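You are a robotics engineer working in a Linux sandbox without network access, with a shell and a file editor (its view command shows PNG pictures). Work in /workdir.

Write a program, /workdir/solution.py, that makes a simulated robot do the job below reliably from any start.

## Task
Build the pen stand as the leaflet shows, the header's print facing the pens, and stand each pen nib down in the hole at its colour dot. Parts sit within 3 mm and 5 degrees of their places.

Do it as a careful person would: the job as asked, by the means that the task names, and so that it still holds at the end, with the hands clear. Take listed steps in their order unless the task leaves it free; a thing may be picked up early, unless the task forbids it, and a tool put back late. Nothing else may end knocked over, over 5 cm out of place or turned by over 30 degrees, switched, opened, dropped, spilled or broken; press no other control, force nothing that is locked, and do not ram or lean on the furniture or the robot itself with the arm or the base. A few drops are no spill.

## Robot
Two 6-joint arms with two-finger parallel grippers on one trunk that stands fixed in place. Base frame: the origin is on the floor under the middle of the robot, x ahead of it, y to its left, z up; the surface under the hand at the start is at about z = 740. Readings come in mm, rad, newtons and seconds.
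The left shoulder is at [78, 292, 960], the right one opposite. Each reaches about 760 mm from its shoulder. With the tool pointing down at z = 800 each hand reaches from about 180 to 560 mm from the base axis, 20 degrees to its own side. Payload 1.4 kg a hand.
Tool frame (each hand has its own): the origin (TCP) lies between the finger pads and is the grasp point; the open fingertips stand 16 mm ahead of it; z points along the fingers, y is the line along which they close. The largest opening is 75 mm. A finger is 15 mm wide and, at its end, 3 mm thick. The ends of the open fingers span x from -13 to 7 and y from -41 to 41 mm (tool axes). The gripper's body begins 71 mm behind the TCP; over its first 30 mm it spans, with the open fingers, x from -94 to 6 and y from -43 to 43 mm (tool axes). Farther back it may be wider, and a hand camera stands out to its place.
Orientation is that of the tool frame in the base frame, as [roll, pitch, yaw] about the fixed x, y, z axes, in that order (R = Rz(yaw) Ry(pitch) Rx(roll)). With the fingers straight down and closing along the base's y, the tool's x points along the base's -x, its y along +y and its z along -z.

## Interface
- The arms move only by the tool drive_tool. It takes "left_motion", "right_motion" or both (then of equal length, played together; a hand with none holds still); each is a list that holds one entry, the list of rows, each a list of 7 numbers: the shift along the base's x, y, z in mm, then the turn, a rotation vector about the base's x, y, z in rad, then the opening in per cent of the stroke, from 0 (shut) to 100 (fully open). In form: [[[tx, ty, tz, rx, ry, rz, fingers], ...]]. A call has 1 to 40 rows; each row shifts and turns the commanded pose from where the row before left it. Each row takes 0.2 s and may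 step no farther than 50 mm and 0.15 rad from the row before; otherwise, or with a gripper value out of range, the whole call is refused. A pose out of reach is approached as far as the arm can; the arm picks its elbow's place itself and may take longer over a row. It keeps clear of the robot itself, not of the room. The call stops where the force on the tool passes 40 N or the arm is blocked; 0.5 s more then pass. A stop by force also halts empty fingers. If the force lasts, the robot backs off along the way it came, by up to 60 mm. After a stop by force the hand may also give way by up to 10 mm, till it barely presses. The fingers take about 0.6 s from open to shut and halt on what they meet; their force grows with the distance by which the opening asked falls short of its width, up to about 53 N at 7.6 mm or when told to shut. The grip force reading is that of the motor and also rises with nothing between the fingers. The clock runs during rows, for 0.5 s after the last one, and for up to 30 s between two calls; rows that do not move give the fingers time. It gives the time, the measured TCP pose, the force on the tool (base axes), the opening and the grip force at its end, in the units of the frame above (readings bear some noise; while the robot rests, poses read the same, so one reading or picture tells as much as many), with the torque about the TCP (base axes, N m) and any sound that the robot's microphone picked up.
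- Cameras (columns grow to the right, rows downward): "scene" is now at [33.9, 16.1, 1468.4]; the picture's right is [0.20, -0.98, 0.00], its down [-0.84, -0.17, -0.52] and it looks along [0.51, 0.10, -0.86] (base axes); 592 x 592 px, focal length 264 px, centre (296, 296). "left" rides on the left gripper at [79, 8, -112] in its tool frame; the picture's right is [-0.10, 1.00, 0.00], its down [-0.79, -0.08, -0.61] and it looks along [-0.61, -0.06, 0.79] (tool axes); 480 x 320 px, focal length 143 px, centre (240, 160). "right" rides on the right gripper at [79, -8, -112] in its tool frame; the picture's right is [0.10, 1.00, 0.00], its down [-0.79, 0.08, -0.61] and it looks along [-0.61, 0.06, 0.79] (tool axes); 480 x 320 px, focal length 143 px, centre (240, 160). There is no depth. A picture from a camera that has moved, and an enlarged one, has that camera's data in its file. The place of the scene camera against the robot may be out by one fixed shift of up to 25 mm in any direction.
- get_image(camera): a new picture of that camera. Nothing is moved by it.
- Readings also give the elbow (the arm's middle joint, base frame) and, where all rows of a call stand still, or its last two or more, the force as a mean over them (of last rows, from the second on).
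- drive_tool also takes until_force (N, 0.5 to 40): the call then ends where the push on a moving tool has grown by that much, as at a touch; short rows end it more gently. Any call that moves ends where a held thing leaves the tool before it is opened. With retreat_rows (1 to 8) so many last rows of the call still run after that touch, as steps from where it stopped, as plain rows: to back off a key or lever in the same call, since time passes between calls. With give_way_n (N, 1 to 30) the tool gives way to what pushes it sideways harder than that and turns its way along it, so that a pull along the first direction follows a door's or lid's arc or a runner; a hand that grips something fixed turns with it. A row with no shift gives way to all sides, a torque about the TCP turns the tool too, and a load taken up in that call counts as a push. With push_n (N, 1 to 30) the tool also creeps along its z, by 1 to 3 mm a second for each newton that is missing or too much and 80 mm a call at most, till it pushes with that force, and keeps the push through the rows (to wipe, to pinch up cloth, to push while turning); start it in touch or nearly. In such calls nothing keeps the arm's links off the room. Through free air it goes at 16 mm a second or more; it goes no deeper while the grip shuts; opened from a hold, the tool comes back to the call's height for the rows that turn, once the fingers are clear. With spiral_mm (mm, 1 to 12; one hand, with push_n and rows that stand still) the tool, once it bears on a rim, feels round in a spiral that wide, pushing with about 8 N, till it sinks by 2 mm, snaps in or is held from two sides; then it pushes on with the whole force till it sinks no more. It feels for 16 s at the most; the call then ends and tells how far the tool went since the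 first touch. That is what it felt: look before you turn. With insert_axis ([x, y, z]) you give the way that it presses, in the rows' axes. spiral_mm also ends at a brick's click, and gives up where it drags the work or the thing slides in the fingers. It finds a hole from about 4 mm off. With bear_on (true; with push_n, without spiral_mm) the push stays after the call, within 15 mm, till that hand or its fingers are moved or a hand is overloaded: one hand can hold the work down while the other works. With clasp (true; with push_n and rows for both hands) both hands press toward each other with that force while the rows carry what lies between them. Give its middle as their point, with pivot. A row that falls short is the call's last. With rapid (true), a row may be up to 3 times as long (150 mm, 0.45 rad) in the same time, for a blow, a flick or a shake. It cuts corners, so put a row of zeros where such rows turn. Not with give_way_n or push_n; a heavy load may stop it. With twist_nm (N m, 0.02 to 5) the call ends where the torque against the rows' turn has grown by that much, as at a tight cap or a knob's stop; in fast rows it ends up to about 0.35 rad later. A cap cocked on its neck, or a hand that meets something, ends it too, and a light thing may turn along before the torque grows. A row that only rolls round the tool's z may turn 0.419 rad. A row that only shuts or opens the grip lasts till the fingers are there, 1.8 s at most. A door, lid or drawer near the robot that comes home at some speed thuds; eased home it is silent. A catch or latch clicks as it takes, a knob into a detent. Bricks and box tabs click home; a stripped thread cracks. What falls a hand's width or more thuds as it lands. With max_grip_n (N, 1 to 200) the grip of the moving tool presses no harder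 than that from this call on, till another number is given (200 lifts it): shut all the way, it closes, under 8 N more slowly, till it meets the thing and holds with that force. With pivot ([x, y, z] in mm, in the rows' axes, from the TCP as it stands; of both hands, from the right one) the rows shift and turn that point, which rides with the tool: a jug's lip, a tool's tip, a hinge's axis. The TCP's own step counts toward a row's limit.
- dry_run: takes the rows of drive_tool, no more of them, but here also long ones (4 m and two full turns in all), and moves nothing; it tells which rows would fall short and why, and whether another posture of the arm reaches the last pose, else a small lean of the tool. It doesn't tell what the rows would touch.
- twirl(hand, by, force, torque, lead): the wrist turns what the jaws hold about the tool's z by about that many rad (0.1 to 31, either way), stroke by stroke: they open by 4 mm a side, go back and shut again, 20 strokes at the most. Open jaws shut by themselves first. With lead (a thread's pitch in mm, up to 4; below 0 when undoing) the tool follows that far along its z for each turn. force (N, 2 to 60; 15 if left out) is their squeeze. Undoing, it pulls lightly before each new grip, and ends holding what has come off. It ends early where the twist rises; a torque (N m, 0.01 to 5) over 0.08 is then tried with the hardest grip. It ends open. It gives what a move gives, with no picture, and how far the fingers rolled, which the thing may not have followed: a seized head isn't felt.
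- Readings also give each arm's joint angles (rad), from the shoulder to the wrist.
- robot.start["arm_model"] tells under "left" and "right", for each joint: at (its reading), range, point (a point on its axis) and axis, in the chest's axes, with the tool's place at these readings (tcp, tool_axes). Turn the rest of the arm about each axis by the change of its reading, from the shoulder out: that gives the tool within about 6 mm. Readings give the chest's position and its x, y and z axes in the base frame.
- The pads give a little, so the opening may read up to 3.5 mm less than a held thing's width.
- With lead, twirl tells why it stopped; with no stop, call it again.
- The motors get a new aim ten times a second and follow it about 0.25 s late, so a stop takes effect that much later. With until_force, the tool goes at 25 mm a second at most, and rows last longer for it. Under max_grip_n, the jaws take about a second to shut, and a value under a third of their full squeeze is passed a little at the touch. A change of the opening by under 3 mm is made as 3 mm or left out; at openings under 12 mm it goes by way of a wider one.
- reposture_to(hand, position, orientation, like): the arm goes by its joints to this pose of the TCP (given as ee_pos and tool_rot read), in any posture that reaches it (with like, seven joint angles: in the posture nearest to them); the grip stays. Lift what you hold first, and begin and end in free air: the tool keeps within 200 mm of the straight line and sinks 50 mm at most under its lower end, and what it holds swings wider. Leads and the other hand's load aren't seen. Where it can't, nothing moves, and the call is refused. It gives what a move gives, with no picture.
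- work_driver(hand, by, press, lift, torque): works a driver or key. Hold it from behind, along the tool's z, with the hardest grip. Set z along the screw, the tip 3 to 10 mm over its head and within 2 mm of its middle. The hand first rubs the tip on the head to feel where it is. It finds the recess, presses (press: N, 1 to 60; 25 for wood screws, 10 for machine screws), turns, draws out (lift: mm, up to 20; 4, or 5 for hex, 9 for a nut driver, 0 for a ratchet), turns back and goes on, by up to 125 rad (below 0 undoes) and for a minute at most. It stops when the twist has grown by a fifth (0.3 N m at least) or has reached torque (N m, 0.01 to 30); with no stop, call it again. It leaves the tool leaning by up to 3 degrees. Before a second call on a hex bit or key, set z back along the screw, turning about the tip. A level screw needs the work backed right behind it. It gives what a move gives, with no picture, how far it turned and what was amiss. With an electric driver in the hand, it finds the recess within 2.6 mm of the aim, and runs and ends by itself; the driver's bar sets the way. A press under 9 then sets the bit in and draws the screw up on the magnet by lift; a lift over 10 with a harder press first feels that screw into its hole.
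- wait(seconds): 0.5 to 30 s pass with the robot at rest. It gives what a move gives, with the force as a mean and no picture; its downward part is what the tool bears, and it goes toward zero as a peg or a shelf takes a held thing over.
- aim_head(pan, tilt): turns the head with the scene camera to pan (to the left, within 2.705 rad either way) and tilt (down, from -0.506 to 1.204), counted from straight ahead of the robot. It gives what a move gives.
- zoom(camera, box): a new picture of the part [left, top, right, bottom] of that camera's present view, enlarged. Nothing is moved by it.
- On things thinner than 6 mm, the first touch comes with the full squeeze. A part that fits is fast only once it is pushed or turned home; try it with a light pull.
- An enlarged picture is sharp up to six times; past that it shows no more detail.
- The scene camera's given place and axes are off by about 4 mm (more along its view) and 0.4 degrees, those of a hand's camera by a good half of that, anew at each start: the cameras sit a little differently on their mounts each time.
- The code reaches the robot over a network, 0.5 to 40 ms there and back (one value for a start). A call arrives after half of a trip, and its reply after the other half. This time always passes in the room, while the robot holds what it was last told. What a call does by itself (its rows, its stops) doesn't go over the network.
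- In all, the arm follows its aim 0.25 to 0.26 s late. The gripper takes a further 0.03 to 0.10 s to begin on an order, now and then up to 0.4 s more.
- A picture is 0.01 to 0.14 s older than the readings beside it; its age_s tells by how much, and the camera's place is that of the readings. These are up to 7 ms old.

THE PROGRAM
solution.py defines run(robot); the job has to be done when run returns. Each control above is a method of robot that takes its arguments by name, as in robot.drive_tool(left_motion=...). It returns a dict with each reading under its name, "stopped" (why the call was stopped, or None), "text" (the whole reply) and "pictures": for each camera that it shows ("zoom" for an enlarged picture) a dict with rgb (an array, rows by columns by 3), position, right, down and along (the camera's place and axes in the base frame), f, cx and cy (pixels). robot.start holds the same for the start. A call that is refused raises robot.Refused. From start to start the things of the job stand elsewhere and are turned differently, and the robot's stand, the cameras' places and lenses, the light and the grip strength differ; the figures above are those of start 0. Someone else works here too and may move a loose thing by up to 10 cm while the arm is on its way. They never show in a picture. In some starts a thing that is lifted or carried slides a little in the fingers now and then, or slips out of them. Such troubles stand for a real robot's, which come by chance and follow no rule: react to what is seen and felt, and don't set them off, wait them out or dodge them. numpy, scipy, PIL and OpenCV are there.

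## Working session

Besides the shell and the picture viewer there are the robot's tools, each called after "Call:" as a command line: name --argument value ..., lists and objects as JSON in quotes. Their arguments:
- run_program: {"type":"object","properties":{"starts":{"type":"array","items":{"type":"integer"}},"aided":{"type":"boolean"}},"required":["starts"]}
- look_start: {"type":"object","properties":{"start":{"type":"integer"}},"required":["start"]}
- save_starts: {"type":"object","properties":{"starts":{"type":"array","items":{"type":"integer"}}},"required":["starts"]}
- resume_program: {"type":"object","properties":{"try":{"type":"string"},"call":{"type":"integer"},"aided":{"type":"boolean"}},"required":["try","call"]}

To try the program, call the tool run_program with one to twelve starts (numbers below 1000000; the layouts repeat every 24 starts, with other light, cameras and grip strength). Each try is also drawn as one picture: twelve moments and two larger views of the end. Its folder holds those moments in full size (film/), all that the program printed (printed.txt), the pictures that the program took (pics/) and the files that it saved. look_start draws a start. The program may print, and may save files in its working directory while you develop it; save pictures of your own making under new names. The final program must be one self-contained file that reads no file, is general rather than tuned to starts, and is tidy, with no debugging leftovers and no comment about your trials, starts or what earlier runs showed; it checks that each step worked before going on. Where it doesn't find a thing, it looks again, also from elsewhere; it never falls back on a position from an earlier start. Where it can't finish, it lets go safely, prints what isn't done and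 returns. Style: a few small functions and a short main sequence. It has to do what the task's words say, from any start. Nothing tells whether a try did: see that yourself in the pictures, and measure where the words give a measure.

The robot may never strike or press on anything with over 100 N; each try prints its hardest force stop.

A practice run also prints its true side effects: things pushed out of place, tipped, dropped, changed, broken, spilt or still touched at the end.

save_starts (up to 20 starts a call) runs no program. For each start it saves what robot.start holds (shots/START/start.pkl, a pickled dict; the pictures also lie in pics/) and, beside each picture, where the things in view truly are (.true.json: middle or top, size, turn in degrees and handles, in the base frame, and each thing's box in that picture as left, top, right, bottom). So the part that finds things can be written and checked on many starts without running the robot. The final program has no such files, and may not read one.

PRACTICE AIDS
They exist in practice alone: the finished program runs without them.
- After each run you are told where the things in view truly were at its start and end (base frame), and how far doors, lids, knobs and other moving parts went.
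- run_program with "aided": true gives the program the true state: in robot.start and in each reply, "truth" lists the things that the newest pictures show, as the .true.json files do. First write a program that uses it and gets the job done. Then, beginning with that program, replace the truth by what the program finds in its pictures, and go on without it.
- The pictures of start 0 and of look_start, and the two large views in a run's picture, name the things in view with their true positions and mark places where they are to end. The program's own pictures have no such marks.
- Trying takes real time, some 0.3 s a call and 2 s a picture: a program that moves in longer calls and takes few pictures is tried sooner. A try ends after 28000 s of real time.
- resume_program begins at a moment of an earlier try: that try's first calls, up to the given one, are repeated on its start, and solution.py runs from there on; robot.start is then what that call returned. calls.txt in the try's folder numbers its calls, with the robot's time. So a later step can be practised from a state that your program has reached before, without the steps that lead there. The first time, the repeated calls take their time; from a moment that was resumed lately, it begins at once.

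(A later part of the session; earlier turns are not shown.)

```bash
cd /workdir; cat src/vis.py; cat src/dbg.py src/log.py
```

```text
# ---------------------------------------------------------------- fitting shapes to pictures

def hidden(eye, points, bodies, own=None):
    """Which points the bodies cover from the eye; its own housing covers nothing."""
    out = np.zeros(len(points), bool)
    for body in bodies:
        T = inv(body.T)
        start = apply(T, eye)
        rays = apply(T, points) - start
        length = norm(rays)
        for solid in body.shape.solids:
            to = solid.centre - start
            near = np.flatnonzero(~out & (to @ to - (rays @ to / length).clip(0, length) ** 2 < (solid.radius + 1) ** 2))
            if len(near):
                rate = rays[near] @ solid.faces[:, :3].T
                t = -(solid.faces[:, :3] @ start + solid.faces[:, 3] + (0.4 if body is own else -0.8)) / np.where(rate == 0, 1e-9, rate)
                enter, leave = np.where(rate < 0, t, 0).max(1).clip(25 / length[near]), np.where(rate >= 0, t, 9).min(1)
                out[near] = enter < np.minimum(leave, 1 - 0.3 / length[near])
    return out


def camera_pose(pic):
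    u, _, v = np.linalg.svd(np.stack([pic['right'], pic['down'], pic['along']], 1))
    return pose(pic['position'], u @ v)


class View:
    """A picture, and the body of the camera that took it."""

    def __init__(self, pic, camera):
        self.camera, self.f, self.c = camera, float(pic['f']), np.array([pic['cx'], pic['cy']], float) - 0.5
        self.rgb, self._maps = np.asarray(pic['rgb'], np.float32), None
        self.size = np.array(self.rgb.shape[1::-1])

    def project(self, P):
        Q = apply(inv(self.camera.T), P)
        return Q[..., :2] / np.maximum(Q[..., 2:], 1) * self.f + self.c

    def sample(self, uv):
        uv = uv.astype(np.float32)
        return cv2.remap(self.rgb, uv[..., 0], uv[..., 1], cv2.INTER_LINEAR, borderMode=cv2.BORDER_REPLICATE)

    def colour(self, points, scene=(), own=None):
        """The median colour of those points that the camera sees."""
        uv = self.project(points)
        seen = (uv > 0).all(1) & (uv < self.size - 1).all(1) & ~hidden(self.camera.T[:3, 3], points, scene, own)
        return np.median(self.sample(uv[None, seen])[0], 0) if seen.any() else np.zeros(3)

    def miss(self, uv, normal):
        """The distance in pixels from each point to the nearest edge that runs across its normal."""
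        if self._maps is None:
            soft = cv2.GaussianBlur(np.sqrt(self.rgb + 20) * 20, (0, 0), 1.05)
            gx, gy = (cv2.Sobel(soft, cv2.CV_32F, i, 1 - i) for i in (1, 0))
            top = (gx * gx + gy * gy).argmax(2)[..., None]
            gx, gy = (np.take_along_axis(g, top, 2)[..., 0] for g in (gx, gy))
            edges = cv2.Canny(gx.astype(np.int16), gy.astype(np.int16), 14, 26, L2gradient=True) > 0
            turn = np.arctan2(gy, gx) / np.pi * 8
            self._maps = np.stack([cv2.distanceTransform((~edges | (np.abs((turn - k + 4) % 8 - 4) > 0.9)).astype(np.uint8), cv2.DIST_L2, 3)
                                   for k in range(8)])
        at = np.rint(uv).astype(np.int32).clip(0, self.size - 1)
        return self._maps[np.round(np.arctan2(normal[:, 1], normal[:, 0]) / np.pi * 8).astype(int) % 8, at[..., 1], at[..., 0]]


class Edges:
    """The visible edge samples of one body in one view, and how they move with the free bodies."""

    def __init__(self, view, body, scene=(), free=(), keep=None):
        T, C, samples = body.T, view.camera.T, body.shape.samples
        P = apply(T, samples[:, :3])
        along, n1, n2, bright = (samples[:, i:i + 3] @ T[:3, :3].T for i in (3, 6, 9, 12))
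        P = P + samples[:, 15:] * unit(np.cross(along, P - C[:3, 3]))
        if keep is None:
            back, uv = unit(C[:3, 3] - P), view.project(P)
            keep = (np.maximum((back * n1).sum(1), (back * n2).sum(1)) > 0.08) | (samples[:, 15] != 0)
            keep &= ((P - C[:3, 3]) @ C[:3, 2] > 20) & (uv > 3).all(1) & (uv < view.size - 4).all(1)
            keep &= np.abs((back * along).sum(1)) < 0.97
            keep[keep] = ~hidden(C[:3, 3], P[keep], scene, body)
        self.view, self.body, self.keep, self.P = view, body, keep, P[keep]
        self.uv, Q = view.project(self.P), apply(inv(C), self.P)
        D = (np.eye(3)[:2] - Q[:, :2, None] / Q[:, 2:, None] * Z) * view.f / Q[:, 2:, None] @ C[:3, :3].T
        self.tangent = unit(np.einsum('nij,nj->ni', D, along[keep]))
        self.normal = self.tangent[:, ::-1] * (-1, 1)
        self.sign = np.sign(np.einsum('ni,nij,nj->n', self.normal, D, bright[keep]))
        self.motion = np.zeros((len(Q), 2, 6 * len(free)))
        for k, b in enumerate(free):
            sense = (b in body.chain()) - (b in view.camera.chain())
            if sense:
                R, arms = b.T[:3, :3], self.P - b.T[:3, 3]
                self.motion[:, :, 6 * k:6 * k + 3] = sense * D @ R
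                self.motion[:, :, 6 * k + 3:6 * k + 6] = sense * D @ np.cross(R.T, arms[:, None]).transpose(0, 2, 1)
        self.J = np.einsum('ni,nik->nk', self.normal, self.motion)

    def measure(self, reach):
        """The offset in pixels to the likeliest edge in the picture, and how clear that edge is."""
        if not len(self.uv):
            return np.zeros(0), np.zeros(0)
        s = np.arange(-reach - 1.5, reach + 1.6, 0.5)
        line = self.uv[:, None] + s[:, None] * self.normal[:, None]
        profile = sum(self.view.sample(line + t * self.tangent[:, None]) for t in (-2, -1, 0, 1, 2)) / 5
        slope = (profile[:, 4:] - profile[:, :-4] + profile[:, 3:-1] - profile[:, 1:-3]) / 3
        g = np.sqrt((slope ** 2).mean(2))
        a, b, c = g[:, :-2], g[:, 1:-1], g[:, 2:]
        at = s[3:-3] + 0.25 * (a - c) / np.minimum(a - 2 * b + c, -1e-6)
        clear = b * b / (b * b + 16) * ((b >= a) & (b > c)) * np.where(slope[:, 1:-1].sum(2) * self.sign[:, None] < 0, 0.1, 1)
        pick = (clear * b ** 0.25 / (1 + (at / (0.5 * reach)) ** 2)).argmax(1)[:, None]
        return np.take_along_axis(at, pick, 1)[:, 0].clip(-reach, reach), np.take_along_axis(clear, pick, 1)[:, 0]


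class Fit:
    """Moves the free bodies, within their doubts, until the edges lie on those in the pictures."""

    def __init__(self, free, scene):
        self.free, self.scene, self.start = list(free), scene, [b.local for b in free]
        self.roots = [b.root() for b in free]
        self.S = block_diag(*self.roots)
        self.z, self.cov, self.sets = np.zeros(self.S.shape[1]), np.eye(self.S.shape[1]), []

    def put(self, z):
        self.z = z
        for body, T, d in zip(self.free, self.start, (self.S @ z).reshape(-1, 6)):
            body.local = T @ pose(d[:3], expm(d[3:]))

    def search(self, view, bodies):
        """A random search from coarse to fine."""
        sets = [Edges(view, b, self.scene, self.free) for b in bodies]
        uv, normal, J = (np.concatenate([getattr(e, k) for e in sets]) for k in ('uv', 'normal', 'motion'))
        if len(uv) < 8:
            return
        rng = np.random.default_rng(0)
        some, root = rng.permutation(len(uv))[:160], np.linalg.cholesky(self.cov + 1e-12 * np.eye(len(self.z)))
        uv, normal, J = uv[some], normal[some], (J[some] @ self.S @ root).reshape(2 * len(some), -1)
        U, px, V = np.linalg.svd(J / np.sqrt(len(uv)), full_matrices=False)
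        U, px, V = U[:, :6] * np.sqrt(len(uv)), px[:6] + 1e-9, V[:6]
        if px[0] < 1:
            return
        tries, tolerance = rng.normal(size=(2000, 6)) * px * 1.3 * (np.arange(2000) > 0)[:, None], max(px[0] * 0.5, 2.0)
        while True:
            cost = np.minimum(view.miss(uv + (tries @ U.T).reshape(len(tries), -1, 2), normal) / tolerance, 1).mean(1)
            best = distinct(tries[np.argsort(cost + 0.006 * ((tries / px) ** 2).sum(1))[:400]], 0.5 * tolerance, 12)
            if tolerance < 1.6:
                return self.put(self.z + root @ V.T @ (best[0] / px))
            tries = np.repeat(best, 80, 0)
            size = rng.uniform(0.3, 1, (len(tries), 1)) * (np.arange(len(tries)) % 80 > 0)[:, None]
            tries += rng.normal(size=tries.shape) * np.minimum(0.45 * tolerance, px) * size
            tolerance *= 0.7

    def refine(self, reaches):
        for reach in reaches:
            self.sets = [Edges(e.view, e.body, free=self.free, keep=e.keep) for e in self.sets]
            found = [e.measure(reach) for e in self.sets]
            d, clear = (np.concatenate(v) for v in zip(*found))
            J, dz = np.concatenate([e.J for e in self.sets]) @ self.S, np.zeros(len(self.z))
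            for _ in range(5):
                weight = clear / (1 + ((d - J @ dz) / (0.3 * reach)) ** 2) ** 2
                self.cov = np.linalg.inv(J.T * weight @ J + np.eye(len(dz)))
                dz = self.cov @ (J.T @ (weight * d) - self.z)
            self.put(self.z + dz)
        for e, (d, clear) in zip(self.sets, found):
            e.hits = (np.abs(d - e.J @ self.S @ dz) < 1.2) & (clear > 0.25)

    def add(self, view, *bodies):
        self.search(view, bodies)
        self.sets += [Edges(view, b, self.scene) for b in bodies]
        self.refine((5, 3, 2, 2))
        return self

    def support(self, *bodies, view=None):
        """The share of the bodies' visible samples that found an edge; few samples count for little."""
        hits = np.concatenate([[]] + [e.hits for e in self.sets if e.body in bodies and view in (None, e.view)])
        return hits.sum() / (len(hits) + 8)

    def undo(self):
        self.put(0 * self.z)

    def keep(self):
        ends = np.cumsum([root.shape[1] for root in self.roots])
        for body, a, b in zip(self.free, np.r_[0, ends], ends):
            body.learn(self.z[a:b], self.cov[a:b, a:b])


def distinct(rows, apart, most):
    """The first rows that lie apart from each other."""
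    kept = []
    while len(rows) and len(kept) < most:
        kept.append(rows[0])
        rows = rows[norm(rows - rows[0]) > apart]
    return np.array(kept)


def scan_table(view, group, rests):
    """The likeliest poses of a group's first body anywhere on the table, in any of its ways of resting."""
    body, found, rng = group[0], [], np.random.default_rng(0)
    shifts = np.stack(np.meshgrid(*[np.arange(-135, 136, 9)] * 2, [0]), -1).reshape(-1, 3)
    for k, rest in enumerate(rests):
        for yaw, x, y in itertools.product(np.radians(np.arange(0, 360, 7.5)), (290, 560), (-410, -137, 137, 410)):
            body.local = flat(x, y, yaw) @ rest
            sets = [Edges(view, b, group) for b in group]
            P, normal = np.vstack([e.P for e in sets]), np.vstack([e.normal for e in sets])
            some = rng.permutation(len(P))[:70]
            if len(some) > 10:
                cost = np.minimum(view.miss(view.project(P[some] + shifts[:, None]), normal[some]) / (view.f / 90), 1).mean(1)
                found += [(cost[i], x + shifts[i, 0], y + shifts[i, 1], 80 * np.cos(yaw), 80 * np.sin(yaw), 99 * k) for i in np.argsort(cost)[:4]]
    return [flat(x, y, np.arctan2(s, c)) @ rests[round(k / 99)] for x, y, c, s, k in distinct(np.array(sorted(found))[:, 1:], 22, 12)]
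def draw(view, fit=None, bodies=(), scene=(), s=2):
    im = cv2.resize(view.rgb[..., ::-1].astype(np.uint8), None, fx=s, fy=s, interpolation=cv2.INTER_CUBIC)
    def pt(u): return tuple(int(v) for v in np.round(((u + .5) * s - .5) * 16).clip(-1e5, 1e5))
    for e in (fit.sets if fit else []):
        if e.view is view:
            for u, t, h in zip(e.uv, e.tangent, e.hits):
                cv2.line(im, pt(u - t), pt(u + t), (0, 255, 0) if h else (0, 0, 255), 1, cv2.LINE_AA, 4)
    for b in bodies:
        e = Edges(view, b, scene)
        for u, t in zip(e.uv, e.tangent): cv2.line(im, pt(u - t), pt(u + t), (0, 255, 255), 1, cv2.LINE_AA, 4)
    return im
def draw_solids(im, view, bodies, s=2):
    for b in bodies:
        for so in b.shape.solids:
            W = apply(b.T, so.corners)
            if apply(inv(view.camera.T), W)[:, 2].min() < 5: continue
            cv2.polylines(im, [cv2.convexHull((((view.project(W) + .5) * s - .5)).astype(np.int32))], True, (255, 0, 255), 1)
    return im
def p6(T): return np.round(np.r_[T[:3, 3], np.degrees(rotvec(T[:3, :3]))], 2)
np.set_printoptions(suppress=True, linewidth=200, precision=2)
import json, pickle, time
def true_things(st):
    T={}
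    for c in ('scene','left','right'):
        for t in json.load(open(f'/workdir/shots/{st%24}/pics/000_{c}.true.json'))['things']: T[(t['name'],tuple(t['centre']))]=t
    return [T[k] for k in sorted(T)]
def true_pose(st,n): return [flat(*t['centre'][:2],np.radians(t['yaw'])) for t in true_things(st) if n in t['name']][0]
def load_pic(f):
    p=json.load(open(f[:-4]+'.json')); p['rgb']=cv2.imread(f)[...,::-1]; return p
_LOG=[]
def log(*a):
    with open('log.txt','a') as f: print(*a,file=f)
_N=[0]
def snap(cell, fit):
    views=list({id(e.view):e.view for e in fit.sets}.values()); ims=[draw(v,fit,s=1) for v in views]
    ims=[cv2.resize(i,(i.shape[1]*400//i.shape[0],400),interpolation=cv2.INTER_AREA if i.shape[0]>400 else cv2.INTER_CUBIC) for i in ims]
    _N[0]+=1; cv2.imwrite('look%03d.jpg'%_N[0],np.hstack(ims),[cv2.IMWRITE_JPEG_QUALITY,88])
    bodies=list({id(e.body):e.body for e in fit.sets}.values())
    log('  look',_N[0],' '.join('%s:%s'%(b.name.replace(' ','')[:9],'/'.join('%d'%(100*fit.support(b,view=v)) for v in views)) for b in bodies),'z %.1f'%norm(fit.z))
```

```bash
cd /workdir; cat src/shapes.py
```

```text
# ---------------------------------------------------------------- shapes

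def directions(vectors):
    """Eight unit vectors that hold each of the given directions once at least."""
    vectors = unit(vectors)
    first = ~np.tril(np.abs(vectors @ vectors.T) > 0.999, -1).any(1)
    return np.resize(vectors[first], (8, 3))


class Solid:
    """The convex hull of up to sixteen points."""

    def __init__(self, points):
        points = np.array(points, float)
        hull = ConvexHull(points)
        self.corners, self.faces = np.resize(points, (16, 3)), np.unique(hull.equations.round(5), axis=0)
        self.spots = points[hull.simplices].mean(1)
        self.centre = (points.min(0) + points.max(0)) / 2
        self.radius = norm(points - self.centre).max()
        normals = self.faces[:, :3]
        on = np.abs(points @ normals.T + self.faces[:, 3]) < 0.01
        i, j = np.nonzero(np.triu(on.astype(int) @ on.T > 1, 1))
        self.axes = np.vstack([directions(normals), directions(points[i] - points[j])])


def box(xs, ys, zs):
    return Solid([(x, y, z) for x in xs for y in ys for z in zs])


def rod(x, y, r, zs):
    return Solid([(x + r * np.cos(a), y + r * np.sin(a), z) for a in np.arange(8) * np.pi / 4 for z in zs])


def rect(x, y, w, h, z):
    return [(x + i * w / 2, y + j * h / 2, z) for i, j in ((-1, -1), (1, -1), (1, 1), (-1, 1))]


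class Shape:
    """The solids that a thing fills, and sample points on its edges.

    A sample holds its place, the edge's direction, the normals of the two faces that meet there,
    the direction to the brighter side if that is known, and a radius if it is the outline of a rod.
    """

    def __init__(self, *solids):
        self.samples = np.zeros((0, 16))
        self.fill(*solids)

    def fill(self, *solids):
        self.solids = solids
        self.corners, self.axes = np.stack([s.corners for s in solids]), np.stack([s.axes for s in solids])
        return self

    def at(self, T):
        """The corners and axes of the solids in a pose."""
        return np.concatenate([apply(T, self.corners), self.axes @ T[:3, :3].T], 1)

    def edge(self, a, b, n1, n2, bright=(0, 0, 0), radius=0, step=5):
        a, b = np.array(a, float), np.array(b, float)
        n = max(1, round(norm(b - a) / step))
        rows = [[*(a + (i + 0.5) / n * (b - a)), *unit(b - a), *n1, *n2, *bright, radius] for i in range(n)]
        self.samples = np.vstack([self.samples, rows])
        return self

    def prism(self, loop, normal, depth, bright=0, step=5):
        """A flat outline, anticlockwise about its normal, drawn out by depth against that normal."""
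        top = np.array(loop, float)
        ahead, down = np.roll(top, -1, 0), -depth * normal
        outs = unit(np.cross(ahead - top, normal))
        for a, b, out, before in zip(top, ahead, outs, np.roll(outs, 1, 0)):
            self.edge(a, b, normal, out, -out * bright, step=step)
            self.edge(a + down, b + down, -normal, out, step=step)
            self.edge(a, a + down, out, before, step=step)
        return self

    def opening(self, loop, bright=1, step=5):
        """The chamfered rim of an opening in a top face. It shows sharply only from the side that hides its wall."""
        loop = np.array(loop, float)
        for a, b in zip(loop, np.roll(loop, -1, 0)):
            out = unit(np.cross(b - a, Z))
            self.edge(a, b, unit(out + 0.2 * Z), unit(out + 0.2 * Z), out * bright, step=step)
        return self

    def bore(self, x, y, z, r, bright=1):
        return self.opening([(x + r * np.cos(a), y + r * np.sin(a), z) for a in np.arange(16) * np.pi / 8], bright)


def gap(A, B, far=40.0):
    """A close lower bound, up to far, on the distance between two sets of placed solids."""
    a, b = A[:, :16], B[:, :16]
    i, j = np.nonzero(np.maximum(a.min(1)[:, None] - b.max(1), b.min(1) - a.max(1)[:, None]).max(2) < far)
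    if not len(i):
        return far
    across = np.cross(A[i, 24:, None], B[j, None, 24:]).reshape(len(i), -1, 3)
    axes = unit(np.concatenate([A[i, 16:24], B[j, 16:24], across + 1e-7], 1)).transpose(0, 2, 1)
    a, b = a[i] @ axes, b[j] @ axes
    return min(far, np.maximum(a.min(1) - b.max(1), b.min(1) - a.max(1)).max(1).min())


FRONT_HOLES, BACK_HOLES, SPARE_HOLES = (-46, 0, 46), (-30, 30), (-84, -42, 0, 42, 84)


def slab(w, d, h, bright=0):
    return Shape(box((-w / 2, w / 2), (-d / 2, d / 2), (0, h))).prism(rect(0, 0, w, d, h), Z, h, bright)


def base_shape():
    s = slab(196, 140, 22, bright=1)
    for opening in ((-80, -10, 7.6, 82.6), (80, -10, 7.6, 82.6), (0, 56, 122.6, 5.6), (0, 18, 134.6, 44.6)):
        s.opening(rect(*opening, 22))
    for x in FRONT_HOLES:
        s.bore(x, -38, 22, 7.1)
    return s.fill(box((-98, 98), (-70, 70), (0, 14)), box((-98, 98), (-70, -3.5), (14, 22)), box((-98, 98), (39.5, 70), (14, 22)),
                  box((-98, -66.5), (-4, 40), (14, 22)), box((66.5, 98), (-4, 40), (14, 22)))


def panel_shape():
    outline = [(-40, 0), (40, 0), (40, 15), (54, 15), (54, 107), (39, 107), (39, 117), (17, 117), (17, 107), (2, 107),
               (2, 65), (-17, 65), (-17, 75), (-39, 75), (-39, 65), (-52, 65), (-52, 15), (-40, 15)]
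    fields = (((-40, 40), (0, 15)), ((-52, 54), (15, 65)), ((2, 54), (65, 107)), ((17, 39), (107, 117)), ((-39, -17), (65, 75)))
    return Shape(*(box((-2.5, 2.5), *f) for f in fields)).prism([(2.5, y, z) for y, z in outline], X, 5, step=4)


def header_shape():
    outline = [(-60, 0), (60, 0), (60, 15), (75, 15), (75, 240), (-75, 240), (-75, 15), (-60, 15)]
    s = Shape(box((-60, 60), (-1.5, 1.5), (0, 15)), box((-75, 75), (-1.5, 1.5), (15, 240)))
    return s.prism([(x, -1.5, z) for x, z in outline], -Y, 3).edge((-75, -1.5, 185), (75, -1.5, 185), -Y, -Y, -Z)


def block_shape():
    s = slab(132, 42, 46)
    for x in BACK_HOLES:
        s.bore(x, 0, 46, 7.1)
    return s


def plate_shape(holes):
    s = slab(184, 46, 6)
    for x in (-80, 80):
        s.opening(rect(x, 0, 5.6, 22.6, 5), bright=0, step=3)
    for x in holes:
        s.bore(x, 0, 5, 6.1, bright=0)
    return s


def pen_shape():
    s = Shape(rod(0, 0, 5.5, (0, 148)))
    for (low, high, r), side in itertools.product(((22, 48, 5.4), (48, 118, 5), (118, 145, 5.5)), (-1, 1)):
        s.edge((0, 0, low), (0, 0, high), Z, Z, radius=r * side, step=4 if r == 5 else 2)
    for z, r, facing in ((48, 5.2, None), (118, 5.5, None), (145.5, 5.4, Z)):
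        ring = [r * rz(a)[0] + z * Z for a in np.arange(13) * np.pi / 6]
        for a, b in zip(ring, ring[1:]):
            out = unit(np.cross(Z, b - a))
            s.edge(a, b, out, out if facing is None else facing)
    return s


def rest_shape():
    s = Shape(box((-66, -54), (-75, 75), (0, 14)), box((54, 66), (-75, 75), (0, 14)), box((-54, 54), (-8, 8), (0, 7)))
    return s.prism(rect(-60, 0, 12, 150, 14), Z, 14, 1).prism(rect(60, 0, 12, 150, 14), Z, 14, 1)


def leaflet_shape():
    sheet = np.array([(-214, 60, 0), (214, 60, 0), (214, 218, 268), (-214, 218, 268)], float)
    normal = unit(np.cross(X, sheet[3] - sheet[0]))
    return Shape(Solid([*sheet, *(sheet[2:] * (1, 1, 0))])).prism(sheet, normal, 1, bright=1, step=12)


def finger_shape(side):
    def part(*outline):
        return Solid([(x, side * y, z) for x, z, thick in outline for y in (0, thick)])
    s = Shape(part((-5, 16, 2.5), (6, 16, 2.5), (7, -8, 6), (-27, -8, 6)), part((7, -8, 6), (-27, -8, 6), (7, -60, 26), (-70, -60, 26)),
              part((-50, -36, 17), (-95, -60, 27), (-95, -72, 27), (7, -72, 27), (7, -60, 27)))
    for line in (((7.1, 20.9, -48), (6.8, 7.8, -16)), ((6.2, 5.7, -4), (6.1, 2.7, 13)),
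                 ((-43.6, 1.7, -30), (-21.9, 0.3, -6)), ((-17.3, 0, 0), (-5.5, 0, 12))):
        s.edge(*np.multiply(line, (1, side, 1)), X, -Z, step=2.5)
    return s


def palm_shape(side):
    lens = Solid(apply(pose((88, 8 * side, -119), ry(-0.657)), box((-12, 12), (-12, 12), (-12, 10)).corners[:8]))
    return Shape(box((-95, 6), (-45, 45), (-92, -63)), rod(-44, 0, 33, (-196, -92)), box((-95, -70), (-16, 16), (-112, -92)),
                 box((-15, 80), (4 * side - 7, 4 * side + 7), (-128, -117)), lens)


LINKS = (Shape(box((-45, 55), (-48, 48), (-65, 35))), Shape(box((-38, 38), (-40, 40), (70, 295))),
         Shape(box((-95, -25), (-36, 36), (20, 275)), box((-60, 35), (-36, 36), (-35, 60))),
         Shape(Solid(apply(pose((0, 0, 74), ry(np.pi / 2)), rod(0, 0, 32, (-103, -30)).corners)),
               Solid([(x, y, z) for y in (-34, 34) for x, z in ((32, -25), (-25, -32), (-60, 10), (-60, 74), (0, 74), (32, 25))])))


def spread(shift, turn):
    """A pose's covariance, from its deviations in mm and degrees."""
    return np.diag(np.r_[np.broadcast_to(shift, 3), np.radians(np.broadcast_to(turn, 3))] ** 2 + 1e-12)


class Body:
    """A frame, fixed to its parent or to the room, with the covariance of its pose and perhaps a shape."""

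    def __init__(self, local, shape=None, parent=None, name='', doubt=spread(0, 0)):
        self.local, self.shape, self.parent, self.name, self.doubt = local, shape, parent, name, doubt

    @property
    def T(self):
        return self.local if self.parent is None else self.parent.T @ self.local

    def chain(self):
        return [self] + (self.parent.chain() if self.parent else [])

    def attach(self, parent):
        self.local, self.parent = inv(parent.T) @ self.T if parent else self.T, parent

    def loosen(self, shift, turn):
        self.doubt = self.doubt + spread(shift, turn)

    def root(self):
        return np.linalg.cholesky(self.doubt)

    def learn(self, z, cov):
        self.doubt = self.root() @ cov @ self.root().T + spread(0.05, 0.02)


def solids_of(bodies):
    return np.concatenate([b.shape.at(b.T) for b in bodies])
```

```bash
cd /workdir; for s in 1 16 17; do echo == $s; awk '/PICK step block/{f=1} f' runs/015_start$s/log.txt | cut -c1-170 | head -70; done
```

```text
== 1
PICK step block left 0.49 [  0.   0.  32.   0. 160.   0.] (92, 92)
   route right 1 30 60 60
   route left 3 22 34 16
  look 26 stepblock:83/82 z 1.3
    settle left [ 0.75  0.3   1.08  0.19  0.13 -0.15] 1.4 [0. 0. 0. 0. 0. 0.]
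  look 27 stepblock:75/79 z 1.0
    settle left [ 0.86  0.49  0.6   0.3   0.14 -0.06] 1.2 [0. 0. 0. 0. 0. 0.]
   at grasp [ 0.86  0.49  0.6   0.3   0.14 -0.06]
   width step block 41.6
    settle left [ 5.15 -1.63  2.71  0.57  0.88 -0.2 ] 6.3 [0. 0. 0. 0. 0. 0.]
    settle left [ 2.68 -1.34  2.06  0.23  0.55 -0.29] 3.8 [ 0.05 -0.25 -0.1  -0.22  0.13  0.02]
  look 28 stepblock:87/83 z 1.1
   in hand [ 0.29 -0.09  0.15  0.03 -0.21 -0.18] 41.6
   route left 4 22 21 13
   watch 6 [np.float64(0.282), np.float64(0.283), np.float64(0.296)] False
   route right 1 22 60 49
  look 29 base:95/90/94 rightside:75/42/75 leftsidep:87/74/90 stepblock:87/84/80 z 3.0
   part off 122.0 [ 1.08 -0.54 -3.99 -0.15  0.77 -0.26] in hand [ 0.1   0.06 -0.2  -0.17 -0.4  -0.22]
    settle left [ 3.73 -2.38  4.2   0.78  0.6  -0.24] 7.3 [0. 0. 0. 0. 0. 0.]
    settle left [ 2.93 -0.65  1.55  0.35  0.46 -0.13] 4.1 [ 0.02 -0.39  0.04 -0.22  0.05  0.03]
    settle left [ 0.6   0.    0.03  0.15  0.35 -0.34] 1.1 [ 0.09 -0.58  0.07 -0.41  0.01  0.11]
  look 30 base:95/83/94 rightside:81/43/76 leftsidep:85/77/76 stepblock:88/67/66 z 2.3
   part off 12 [-0.06  0.78  3.3  -0.59  0.18  0.38] in hand [ 0.18 -0.18 -0.11  0.06 -0.44 -0.23]
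    settle left [ 0.51 -0.44  1.04  0.14  0.26  0.01] 1.6 [ 0.09 -0.58  0.07 -0.41  0.01  0.11]
    settle left [-0.52 -0.79  0.15  0.21  0.14 -0.09] 1.1 [ 0.05 -0.71  0.18 -0.53 -0.06  0.12]
    settle left [ 1.15 -1.25 -0.09 -0.04  0.11  0.18] 1.9 [-0.01 -0.8   0.36 -0.74 -0.05  0.05]
  look 31 base:95/82/94 rightside:77/35/77 leftsidep:83/75/80 stepblock:88/64/67 z 1.3
   part off 12 [ 0.26  0.24 -0.09 -0.04 -0.09 -0.22] in hand [ 0.24 -0.17  0.09  0.15 -0.38 -0.21]
    lower [-2.34  2.36 -3.35 -0.34 -0.22  0.05] 3.9
    lower [-2.49  2.46 -3.75 -0.52 -0.27  0.05] 4.4
    lower [-1.25 -1.   -3.04  0.19  0.09  0.05] 3.3
    lower [-1.17 -0.79 -3.07  0.19  0.09  0.05] 3.3
  look 32 base:95/81/94 rightside:72/43/76 leftsidep:84/76/71 stepblock:86/69/70 z 1.5
   part off 12 [ 1.32  1.25  2.73 -0.03 -0.13  0.08] in hand [ 0.09 -0.23 -0.05  0.14 -0.41 -0.17]
    settle left [-0.24 -0.01  0.07  0.08 -0.01  0.  ] 0.3 [-0.03 -0.63  0.01 -0.58 -0.11  0.13]
  look 33 base:96/82/94 rightside:71/35/81 leftsidep:85/76/81 stepblock:88/69/70 z 2.1
   part off 12 [ 0.4   1.22  3.56 -0.26 -0.06  0.04] in hand [ 0.18 -0.24 -0.14  0.18 -0.36 -0.19]
    settle left [ 0.55 -0.53  1.67  0.02  0.02 -0.1 ] 1.9 [-0.03 -0.63  0.01 -0.58 -0.11  0.13]
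    settle left [-1.33  0.22 -0.93  0.02  0.02 -0.1 ] 1.7 [-0.06 -0.7  -0.1  -0.41 -0.12  0.05]
    settle left [ 1.12 -0.14  0.7  -0.07  0.04  0.11] 1.4 [-0.09 -0.74  0.15 -0.63 -0.13 -0.04]
  look 34 base:96/82/94 rightside:77/35/78 leftsidep:84/77/76 stepblock:88/44/63 z 1.3
   part off 12 [ 0.26  1.28 -0.75  0.01 -0.04  0.01] in hand [ 0.17 -0.23 -0.05  0.2  -0.27 -0.21]
    settle left [-0.71  0.1  -0.15  0.03  0.03 -0.17] 0.8 [-0.08 -0.7  -0.06 -0.44 -0.17  0.04]
    settle left [-0.76  0.24 -1.11 -0.02 -0.13  0.05] 1.5 [-0.1  -0.76  0.11 -0.57 -0.17 -0.07]
    settle left [-0.52  0.35 -0.99 -0.03 -0.    0.16] 1.3 [-0.09 -0.69  0.15 -0.63 -0.13 -0.05]
  look 35 base:96/81/94 rightside:75/35/81 leftsidep:84/74/80 stepblock:87/58/65 z 1.3
   part off 12 [ 0.85  1.87  1.29  0.02 -0.26  0.  ] in hand [ 0.16 -0.22 -0.07  0.16 -0.27 -0.21]
    settle left [ 0.59  0.03  0.73 -0.11  0.14 -0.18] 1.2 [-0.09 -0.65  0.23 -0.73 -0.14  0.04]
    settle left [-0.54 -1.13 -0.26 -0.02 -0.02  0.26] 1.5 [-0.11 -0.69  0.19 -0.66 -0.24 -0.07]
    settle left [ 0.61  0.38 -0.3   0.14  0.14 -0.12] 0.9 [-0.19 -0.57  0.02 -0.58 -0.26 -0.02]
  look 36 base:96/81/94 rightside:77/35/75 leftsidep:85/74/80 stepblock:87/60/64 z 1.4
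   part off 12 [ 1.22  1.    0.39 -0.25 -0.1  -0.01] in hand [ 0.18 -0.2   0.01  0.15 -0.29 -0.2 ]
    lower [-1.93  1.25 -3.61 -0.39 -0.18 -0.  ] 4.1
    lower [-1.    2.96 -4.16 -0.52  0.01 -0.06] 4.3
  look 37 base:96/82/94 rightside:78/44/77 leftsidep:83/75/81 stepblock:86/69/65 z 1.1
   part off 12 [ 0.6   2.65  2.99 -0.11 -0.17  0.08] in hand [ 0.13 -0.28 -0.1   0.18 -0.32 -0.13]
    settle left [ 1.31  0.64  1.42  0.01 -0.08 -0.13] 2.1 [-0.13 -0.65  0.19 -0.79 -0.25 -0.  ]
    settle left [-0.57  0.22  0.3   0.04  0.03 -0.08] 0.7 [-0.05 -0.74  0.1  -0.61 -0.19  0.01]
  look 38 base:96/82/94 rightside:78/44/76 leftsidep:86/76/85 stepblock:87/69/65 z 1.7
   part off 12 [ 0.87  2.01  3.07 -0.23 -0.    0.21] in hand [ 0.12 -0.23 -0.14  0.22 -0.27 -0.2 ]
    settle left [ 0.59 -0.18 -1.06 -0.   -0.01 -0.3 ] 1.4 [-0.05 -0.74  0.1  -0.61 -0.19  0.01]
    settle left [-0.56  0.08  0.06 -0.16 -0.04  0.08] 0.6 [ 0.01 -0.63  0.02 -0.64 -0.18 -0.1 ]
    settle left [ 0.6   0.34  0.94 -0.05  0.18  0.02] 1.4 [-0.04 -0.6  -0.04 -0.53 -0.23 -0.12]
  look 39 base:96/81/94 rightside:79/35/78 leftsidep:84/78/82 stepblock:87/53/66 z 0.8
   part off 12 [ 1.02  1.12 -0.58 -0.05  0.09  0.03] in hand [ 0.16 -0.16 -0.09  0.19 -0.23 -0.22]
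    settle left [-1.3  -0.48 -0.58  0.06 -0.1   0.08] 1.7 [-0.04 -0.7   0.01 -0.52 -0.32 -0.1 ]
    settle left [ 0.25  0.03 -0.08 -0.02  0.14 -0.03] 0.4 [-0.1  -0.67  0.08 -0.6  -0.27 -0.12]
  look 40 base:96/81/94 rightside:79/35/75 leftsidep:87/76/84 stepblock:88/63/67 z 1.2
   part off 12 [ 1.33  0.44  0.45 -0.15 -0.02 -0.07] in hand [ 0.12 -0.22 -0.08  0.21 -0.19 -0.21]
    settle left [ 0.13 -0.13 -0.74  0.06  0.05  0.17] 0.9 [-0.1  -0.67  0.08 -0.6  -0.27 -0.12]
== 16
PICK step block left 0.37 [   0.      0.     32.   -173.87    0.     46.59] (92, 92)
   route right 1 30 50 60
   route left 2 22 34 16
  look 31 stepblock:83/83 z 2.4
    settle left [ 0.31 -1.23  1.94  0.17 -0.26 -0.22] 2.3 [0. 0. 0. 0. 0. 0.]
    settle left [-1.05  0.05 -0.74  0.02  0.09  0.02] 1.3 [ 0.   -0.06 -0.16  0.1   0.14 -0.06]
  look 32 stepblock:76/82 z 0.6
    settle left [ 0.6  -1.23  0.54  0.07  0.01  0.01] 1.5 [ 0.   -0.06 -0.16  0.1   0.14 -0.06]
    settle left [-1.19  0.86 -1.7  -0.21  0.18  0.12] 2.2 [ 0.02  0.03 -0.43  0.23  0.13 -0.01]
    settle left [-0.42  0.17 -0.02  0.07  0.12  0.11] 0.4 [-0.03  0.18 -0.43  0.24  0.04 -0.07]
   at grasp [-0.42  0.17 -0.02  0.07  0.12  0.11]
   width step block 41.6
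    settle left [ 3.07 -2.09  2.98  0.46  0.28 -0.32] 4.9 [-0.03  0.18 -0.43  0.24  0.04 -0.07]
    settle left [ 0.44 -1.33  2.62  0.4   0.22 -0.22] 3.0 [-0.   -0.02 -0.55  0.27 -0.12 -0.08]
  look 33 stepblock:88/86 z 1.1
   in hand [-0.28 -0.13 -0.64  0.01 -0.65  0.05] 41.6
   route left 3 22 23 12
   watch 10 [np.float64(0.229), np.float64(0.254), np.float64(0.286)] False
   route right 1 22 60 43
  look 34 base:96/81/95 rightside:61/0/71 leftsidep:90/67/89 stepblock:89/77/90 z 3.8
   part off 122.0 [-6.34 -2.59 -7.55 -0.16  0.27 -0.17] in hand [ 2.77  0.12  1.92 -0.24 -1.57  0.23]
    settle left [ 6.45 -4.42  3.44  0.69  0.75 -0.39] 9.8 [0. 0. 0. 0. 0. 0.]
    settle left [ 3.19 -1.34  1.52  0.24  0.75 -0.13] 4.8 [-0.01 -0.04 -0.6   0.05  0.01 -0.03]
    settle left [ 4.07 -0.97  2.13  0.11  0.46 -0.37] 5.4 [-0.04 -0.22 -0.54 -0.24 -0.17  0.01]
  look 35 base:95/85/94 rightside:61/0/69 leftsidep:87/73/77 stepblock:86/0/84 z 2.0
   part off 12 [-3.27 -1.27 -1.2  -0.59  0.67  0.23] in hand [ 2.7  -0.08  2.42 -0.08 -1.44  0.07]
    settle left [ 0.77 -0.2   0.31  0.2  -0.01 -0.1 ] 1.0 [-0.   -0.3  -0.82 -0.14 -0.27 -0.07]
    settle left [-0.77  1.06 -0.09 -0.19  0.21  0.16] 1.6 [ 0.04 -0.34 -0.83 -0.18 -0.17 -0.06]
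    settle left [ 1.13  0.33  0.47 -0.02  0.1  -0.3 ] 1.6 [ 0.   -0.46 -0.51 -0.38 -0.34 -0.  ]
  look 36 base:95/84/95 rightside:63/11/67 leftsidep:90/72/75 stepblock:86/0/85 z 1.7
   part off 12 [-1.53  0.61 -1.13 -0.27  0.12  0.29] in hand [ 2.66 -0.17  2.31  0.07 -1.47  0.03]
    settle left [-1.19 -0.32  0.57 -0.01 -0.12  0.25] 1.6 [ 0.05 -0.52 -0.52 -0.36 -0.37 -0.11]
    settle left [-0.47 -0.17 -0.6  -0.01 -0.01 -0.21] 0.9 [-0.02 -0.54 -0.5  -0.29 -0.36 -0.06]
    settle left [ 1.47  0.4  -0.06 -0.06 -0.01  0.05] 1.6 [-0.03 -0.51 -0.46 -0.35 -0.36 -0.19]
  look 37 base:95/82/95 rightside:64/0/67 leftsidep:88/70/78 stepblock:87/0/83 z 1.2
   part off 12 [-0.97  0.51 -0.53  0.   -0.12  0.04] in hand [ 2.65 -0.11  2.27  0.09 -1.48 -0.05]
    settle left [ 1.57  1.67 -0.4  -0.03  0.15  0.01] 2.4 [ 0.04 -0.44 -0.68 -0.2  -0.36 -0.1 ]
    settle left [-0.   -0.18  0.53 -0.05 -0.02 -0.04] 0.6 [ 0.17 -0.52 -0.56 -0.34 -0.38  0.05]
    settle left [-0.78 -1.24 -0.08 -0.01 -0.08 -0.09] 1.6 [ 0.14 -0.52 -0.61 -0.24 -0.4  -0.  ]
  look 38 base:96/82/95 rightside:64/0/69 leftsidep:87/74/75 stepblock:84/0/83 z 1.1
   part off 12 [-0.14 -0.47 -0.59 -0.13 -0.04  0.12] in hand [ 2.71 -0.01  2.48  0.11 -1.51 -0.02]
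    lower [-1.15 -1.53 -0.49  0.33 -0.09  0.06] 1.0
    lower [-1.15 -1.53 -0.49  0.33 -0.09  0.06] 1.0
    lower [-2.44  0.34 -3.54  0.1  -0.03  0.07] 4.3
    lower [-2.79 -0.74 -3.15  0.1  -0.15  0.17] 4.1
  look 39 base:95/81/95 rightside:64/0/72 leftsidep:85/74/76 stepblock:84/0/83 z 0.9
   part off 12 [-0.24 -0.66  2.35 -0.23  0.15 -0.  ] in hand [ 2.68 -0.05  2.27  0.09 -1.49 -0.07]
    settle left [ 0.62 -0.59  0.05  0.22  0.15 -0.06] 1.2 [ 0.07 -0.42 -0.76 -0.14 -0.41 -0.14]
  look 40 base:95/82/95 rightside:64/0/74 leftsidep:85/73/75 stepblock:85/0/81 z 1.6
   part off 12 [-1.12 -0.08  2.26 -0.24  0.2   0.01] in hand [ 2.71 -0.09  2.22  0.1  -1.48 -0.05]
    settle left [ 0.37 -0.08  0.16  0.27 -0.12 -0.08] 0.6 [ 0.07 -0.42 -0.76 -0.14 -0.41 -0.14]
    settle left [-0.62  0.57 -0.62 -0.02  0.28  0.02] 1.3 [ 0.13 -0.47 -0.71 -0.21 -0.23 -0.1 ]
    settle left [-0.65 -0.9   0.03  0.1  -0.01  0.02] 1.2 [ 0.11 -0.59 -0.34 -0.57 -0.34 -0.08]
  look 41 base:95/81/95 rightside:67/0/76 leftsidep:85/72/79 stepblock:87/0/84 z 0.8
   part off 12 [ 0.75 -0.6  -0.1  -0.03 -0.01  0.  ] in hand [ 2.76 -0.    2.33  0.07 -1.44 -0.07]
    settle left [-0.09 -0.32  1.1   0.05 -0.11  0.04] 1.3 [ 0.05 -0.58 -0.32 -0.61 -0.31 -0.11]
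    settle left [ 0.23  0.51 -0.66 -0.17 -0.05  0.2 ] 1.0 [ 0.03 -0.62 -0.37 -0.48 -0.26 -0.12]
    settle left [ 0.6  -0.04  0.99 -0.07  0.17  0.03] 1.4 [ 0.06 -0.51 -0.54 -0.34 -0.3  -0.02]
  look 42 base:96/81/95 rightside:64/0/70 leftsidep:87/73/82 stepblock:84/0/82 z 0.7
   part off 12 [-0.4   0.2  -1.31  0.02  0.16  0.08] in hand [ 2.7  -0.08  2.33  0.11 -1.44 -0.06]
    lower [-1.76 -0.37 -2.59  0.09 -0.25  0.03] 3.1
    lower [-0.88 -0.49 -0.78  0.12 -0.13 -0.02] 1.1
    lower [-2.92 -0.   -4.   -0.04 -0.14  0.13] 4.9
    lower [-3.14 -0.54 -3.9   0.09 -0.25  0.13] 4.9
  look 43 base:95/81/95 rightside:67/0/70 leftsidep:86/74/78 stepblock:86/0/81 z 1.0
   part off 12 [-0.41 -0.04  2.67 -0.1   0.04  0.04] in hand [ 2.69 -0.04  2.33  0.12 -1.52 -0.04]
    settle left [-1.52  0.63 -1.34 -0.12 -0.01  0.04] 2.2 [ 0.02 -0.59 -0.53 -0.32 -0.41 -0.01]
    settle left [ 1.75 -1.04  1.57 -0.01  0.1   0.03] 2.7 [ 0.   -0.57 -0.32 -0.49 -0.46 -0.03]
    settle left [ 0.11 -0.39 -0.06  0.21 -0.07 -0.12] 0.6 [-0.02 -0.53 -0.66 -0.21 -0.51 -0.03]
  look 44 base:95/81/95 rightside:67/0/70 leftsidep:86/68/81 stepblock:82/0/83 z 0.7
== 17
PICK step block right 0.27 [  0.     0.    32.   177.27  -0.    31.26] (52, 92)
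   route right 1 22 60 5
  look 5 stepblock:88/84 z 1.5
    settle right [-0.52 -1.94  0.34  0.05 -0.03  0.15] 2.1 [0. 0. 0. 0. 0. 0.]
    settle right [-0.96  0.23  0.6   0.18 -0.1   0.1 ] 1.2 [-0.02  0.11 -0.25  0.11 -0.01 -0.1 ]
  look 6 stepblock:86/85 z 1.2
    settle right [-0.59  0.6  -0.45  0.13 -0.12  0.15] 1.0 [-0.02  0.11 -0.25  0.11 -0.01 -0.1 ]
   at grasp [-0.59  0.6  -0.45  0.13 -0.12  0.15]
   width step block 41.7
    settle right [-3.61 -2.24  1.02  0.64 -1.01  0.14] 4.7 [-0.02  0.11 -0.25  0.11 -0.01 -0.1 ]
    settle right [-2.03  1.07  0.85 -0.18 -0.16  0.16] 2.5 [ 0.05 -0.03 -0.19 -0.34 -0.46  0.07]
   route right 1 22 11 25
  look 7 stepblock:88/78 z 1.0
    settle right [-4.03 -1.15  1.72  0.31 -1.02  0.33] 4.8 [0. 0. 0. 0. 0. 0.]
    settle right [-1.76 -1.65  1.38  0.32 -0.55 -0.09] 2.9 [ 0.09 -0.22 -0.01 -0.1  -0.5   0.02]
    settle right [-0.63  0.23 -0.55  0.07 -0.03  0.19] 0.9 [ 0.04 -0.38 -0.05 -0.15 -0.76  0.09]
  look 8 stepblock:90/86 z 0.7
STROKE base right [  0.  55.  32. 180.  -0.   0.] 41 41 [ 440. -100.  740.    0.    0.  -84.]
   route right 2 22 15 39
  look 9 base:92/87 z 1.6
    settle right [ 1.11 -1.57  0.99  0.34  0.27  0.25] 2.3 [0. 0. 0. 0. 0. 0.]
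    settle right [-1.67  0.34 -1.8  -0.31 -0.22  0.14] 2.5 [ 0.03 -0.05 -0.08 -0.11 -0.06 -0.11]
    settle right [ 1.05 -0.31  1.39  0.22  0.05 -0.15] 1.8 [ 0.11  0.06 -0.01 -0.09  0.   -0.1 ]
  look 10 base:92/84 z 0.9
    settle right [ 1.2  -0.43  1.42  0.08  0.2  -0.16] 1.9 [ 0.11  0.06 -0.01 -0.09  0.   -0.1 ]
    settle right [-0.49  0.96  0.33  0.06 -0.21 -0.1 ] 1.1 [ 0.09  0.   -0.11 -0.04  0.03 -0.04]
    settle right [0.74 0.21 0.32 0.19 0.07 0.01] 0.8 [ 0.02 -0.06 -0.02  0.   -0.07 -0.06]
    settle right [-1.02  0.91 -1.98 -0.22 -0.08 -0.1 ] 2.4 [-0.05 -0.11  0.02 -0.08 -0.13 -0.13]
    lower [ 1.02 -0.7   0.93 -0.03  0.2  -0.04] -0.9
    lower [ 1.02 -0.7   0.93 -0.03  0.2  -0.04] -0.9
   at grasp [ 1.02 -0.7   2.43 -0.03  0.2  -0.04]
   width base 30.5
  look 11 base:86/86 z 1.4
   slid [ 1.08 -0.2   0.15 -0.03 -0.04 -1.35]
  look 12 base:88/85 z 1.0
   slid [ 0.49 -0.09  0.19 -0.04 -0.02  0.49]
  look 13 base:88/85 z 1.5
PICK right side panel right 0.31 [   0.     14.     96.   -117.56  117.56   18.62] (55, 55)
   route left 1 30 60 60
   route right 3 22 36 23
  look 14 rack:83/86 rightside:85/93 leftsidep:81/90 header:0/94 z 2.5
    settle right [-0.31  1.45 -0.71  0.01  0.01 -0.2 ] 1.6 [0. 0. 0. 0. 0. 0.]
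  look 15 rack:66/83 rightside:76/85 leftsidep:52/83 header:0/80 z 2.0
    settle right [ 0.77  0.16  0.86 -0.03  0.11  0.18] 1.2 [0. 0. 0. 0. 0. 0.]
   at grasp [ 0.77  0.16  0.86 -0.03  0.11  0.18]
   width right side panel 4.2
    settle right [ 2.85  0.21  3.74  0.12  0.85 -0.12] 4.8 [0. 0. 0. 0. 0. 0.]
    settle right [ 1.33  1.74  1.54 -0.32  0.3   0.05] 2.8 [-0.05 -0.39  0.24 -0.3  -0.16  0.04]
  look 16 rightside:89/86 z 0.9
   in hand [ 0.07  0.25 -0.7   0.23 -0.36  0.08] 4.2
   route right 3 22 15 19
   watch 6 [np.float64(0.326), np.float64(0.38), np.float64(0.411)] False
   route left 2 22 60 56
  look 17 base:86/96/96 rightside:83/93/72 z 3.3
   part off 34.0 [-4.37  0.03  5.33  0.19  0.51 -0.2 ] in hand [-0.16  0.26 -1.69  0.4  -0.27  0.27]
    settle right [ 3.16  1.94  0.25  0.15  0.38 -0.31] 4.1 [0. 0. 0. 0. 0. 0.]
    settle right [ 0.29 -0.98  0.    0.13  0.15  0.02] 1.3 [-0.23  0.04 -0.2  -0.08 -0.11 -0.06]
    settle right [-0.28 -0.87  0.61  0.01  0.05  0.18] 1.1 [-0.18  0.01 -0.15 -0.19 -0.15 -0.03]
  look 18 base:88/96/96 rightside:84/93/68 z 1.3
   part off 19 [ 1.19  0.5   2.42 -0.15  0.2  -0.25] in hand [-0.13  0.24 -1.74  0.27 -0.24  0.25]
    settle right [ 1.02 -1.91  0.45 -0.04  0.09  0.15] 2.2 [-0.18  0.01 -0.15 -0.19 -0.15 -0.03]
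    settle right [-0.49  1.37 -0.63 -0.16 -0.02 -0.02] 1.8 [-0.02  0.09 -0.35 -0.09 -0.07  0.04]
    settle right [-0.15 -1.26  0.72  0.3   0.07  0.15] 1.9 [-0.09  0.08 -0.25 -0.17 -0.01 -0.02]
  look 19 base:88/96/96 rightside:83/93/72 z 1.1
   part off 19 [ 0.65  0.1  -0.36 -0.11 -0.36  0.14] in hand [-0.12  0.61 -1.93  0.37 -0.3   0.07]
    settle right [ 0.46  0.32  0.4  -0.02  0.05  0.03] 0.8 [-0.05 -0.02 -0.18 -0.21 -0.15 -0.06]
    settle right [ 0.36  0.11  0.32  0.   -0.01 -0.24] 0.5 [-0.07 -0.03 -0.22 -0.18 -0.14 -0.1 ]
  look 20 base:86/96/97 rightside:82/92/69 z 1.4
   part off 19 [ 0.7   0.17 -0.57  0.04  0.05  0.27] in hand [-0.12  0.27 -1.83  0.27 -0.35 -0.01]
    settle right [-0.01 -0.54  0.17  0.01 -0.06 -0.11] 0.8 [-0.07 -0.03 -0.22 -0.18 -0.14 -0.1 ]
```

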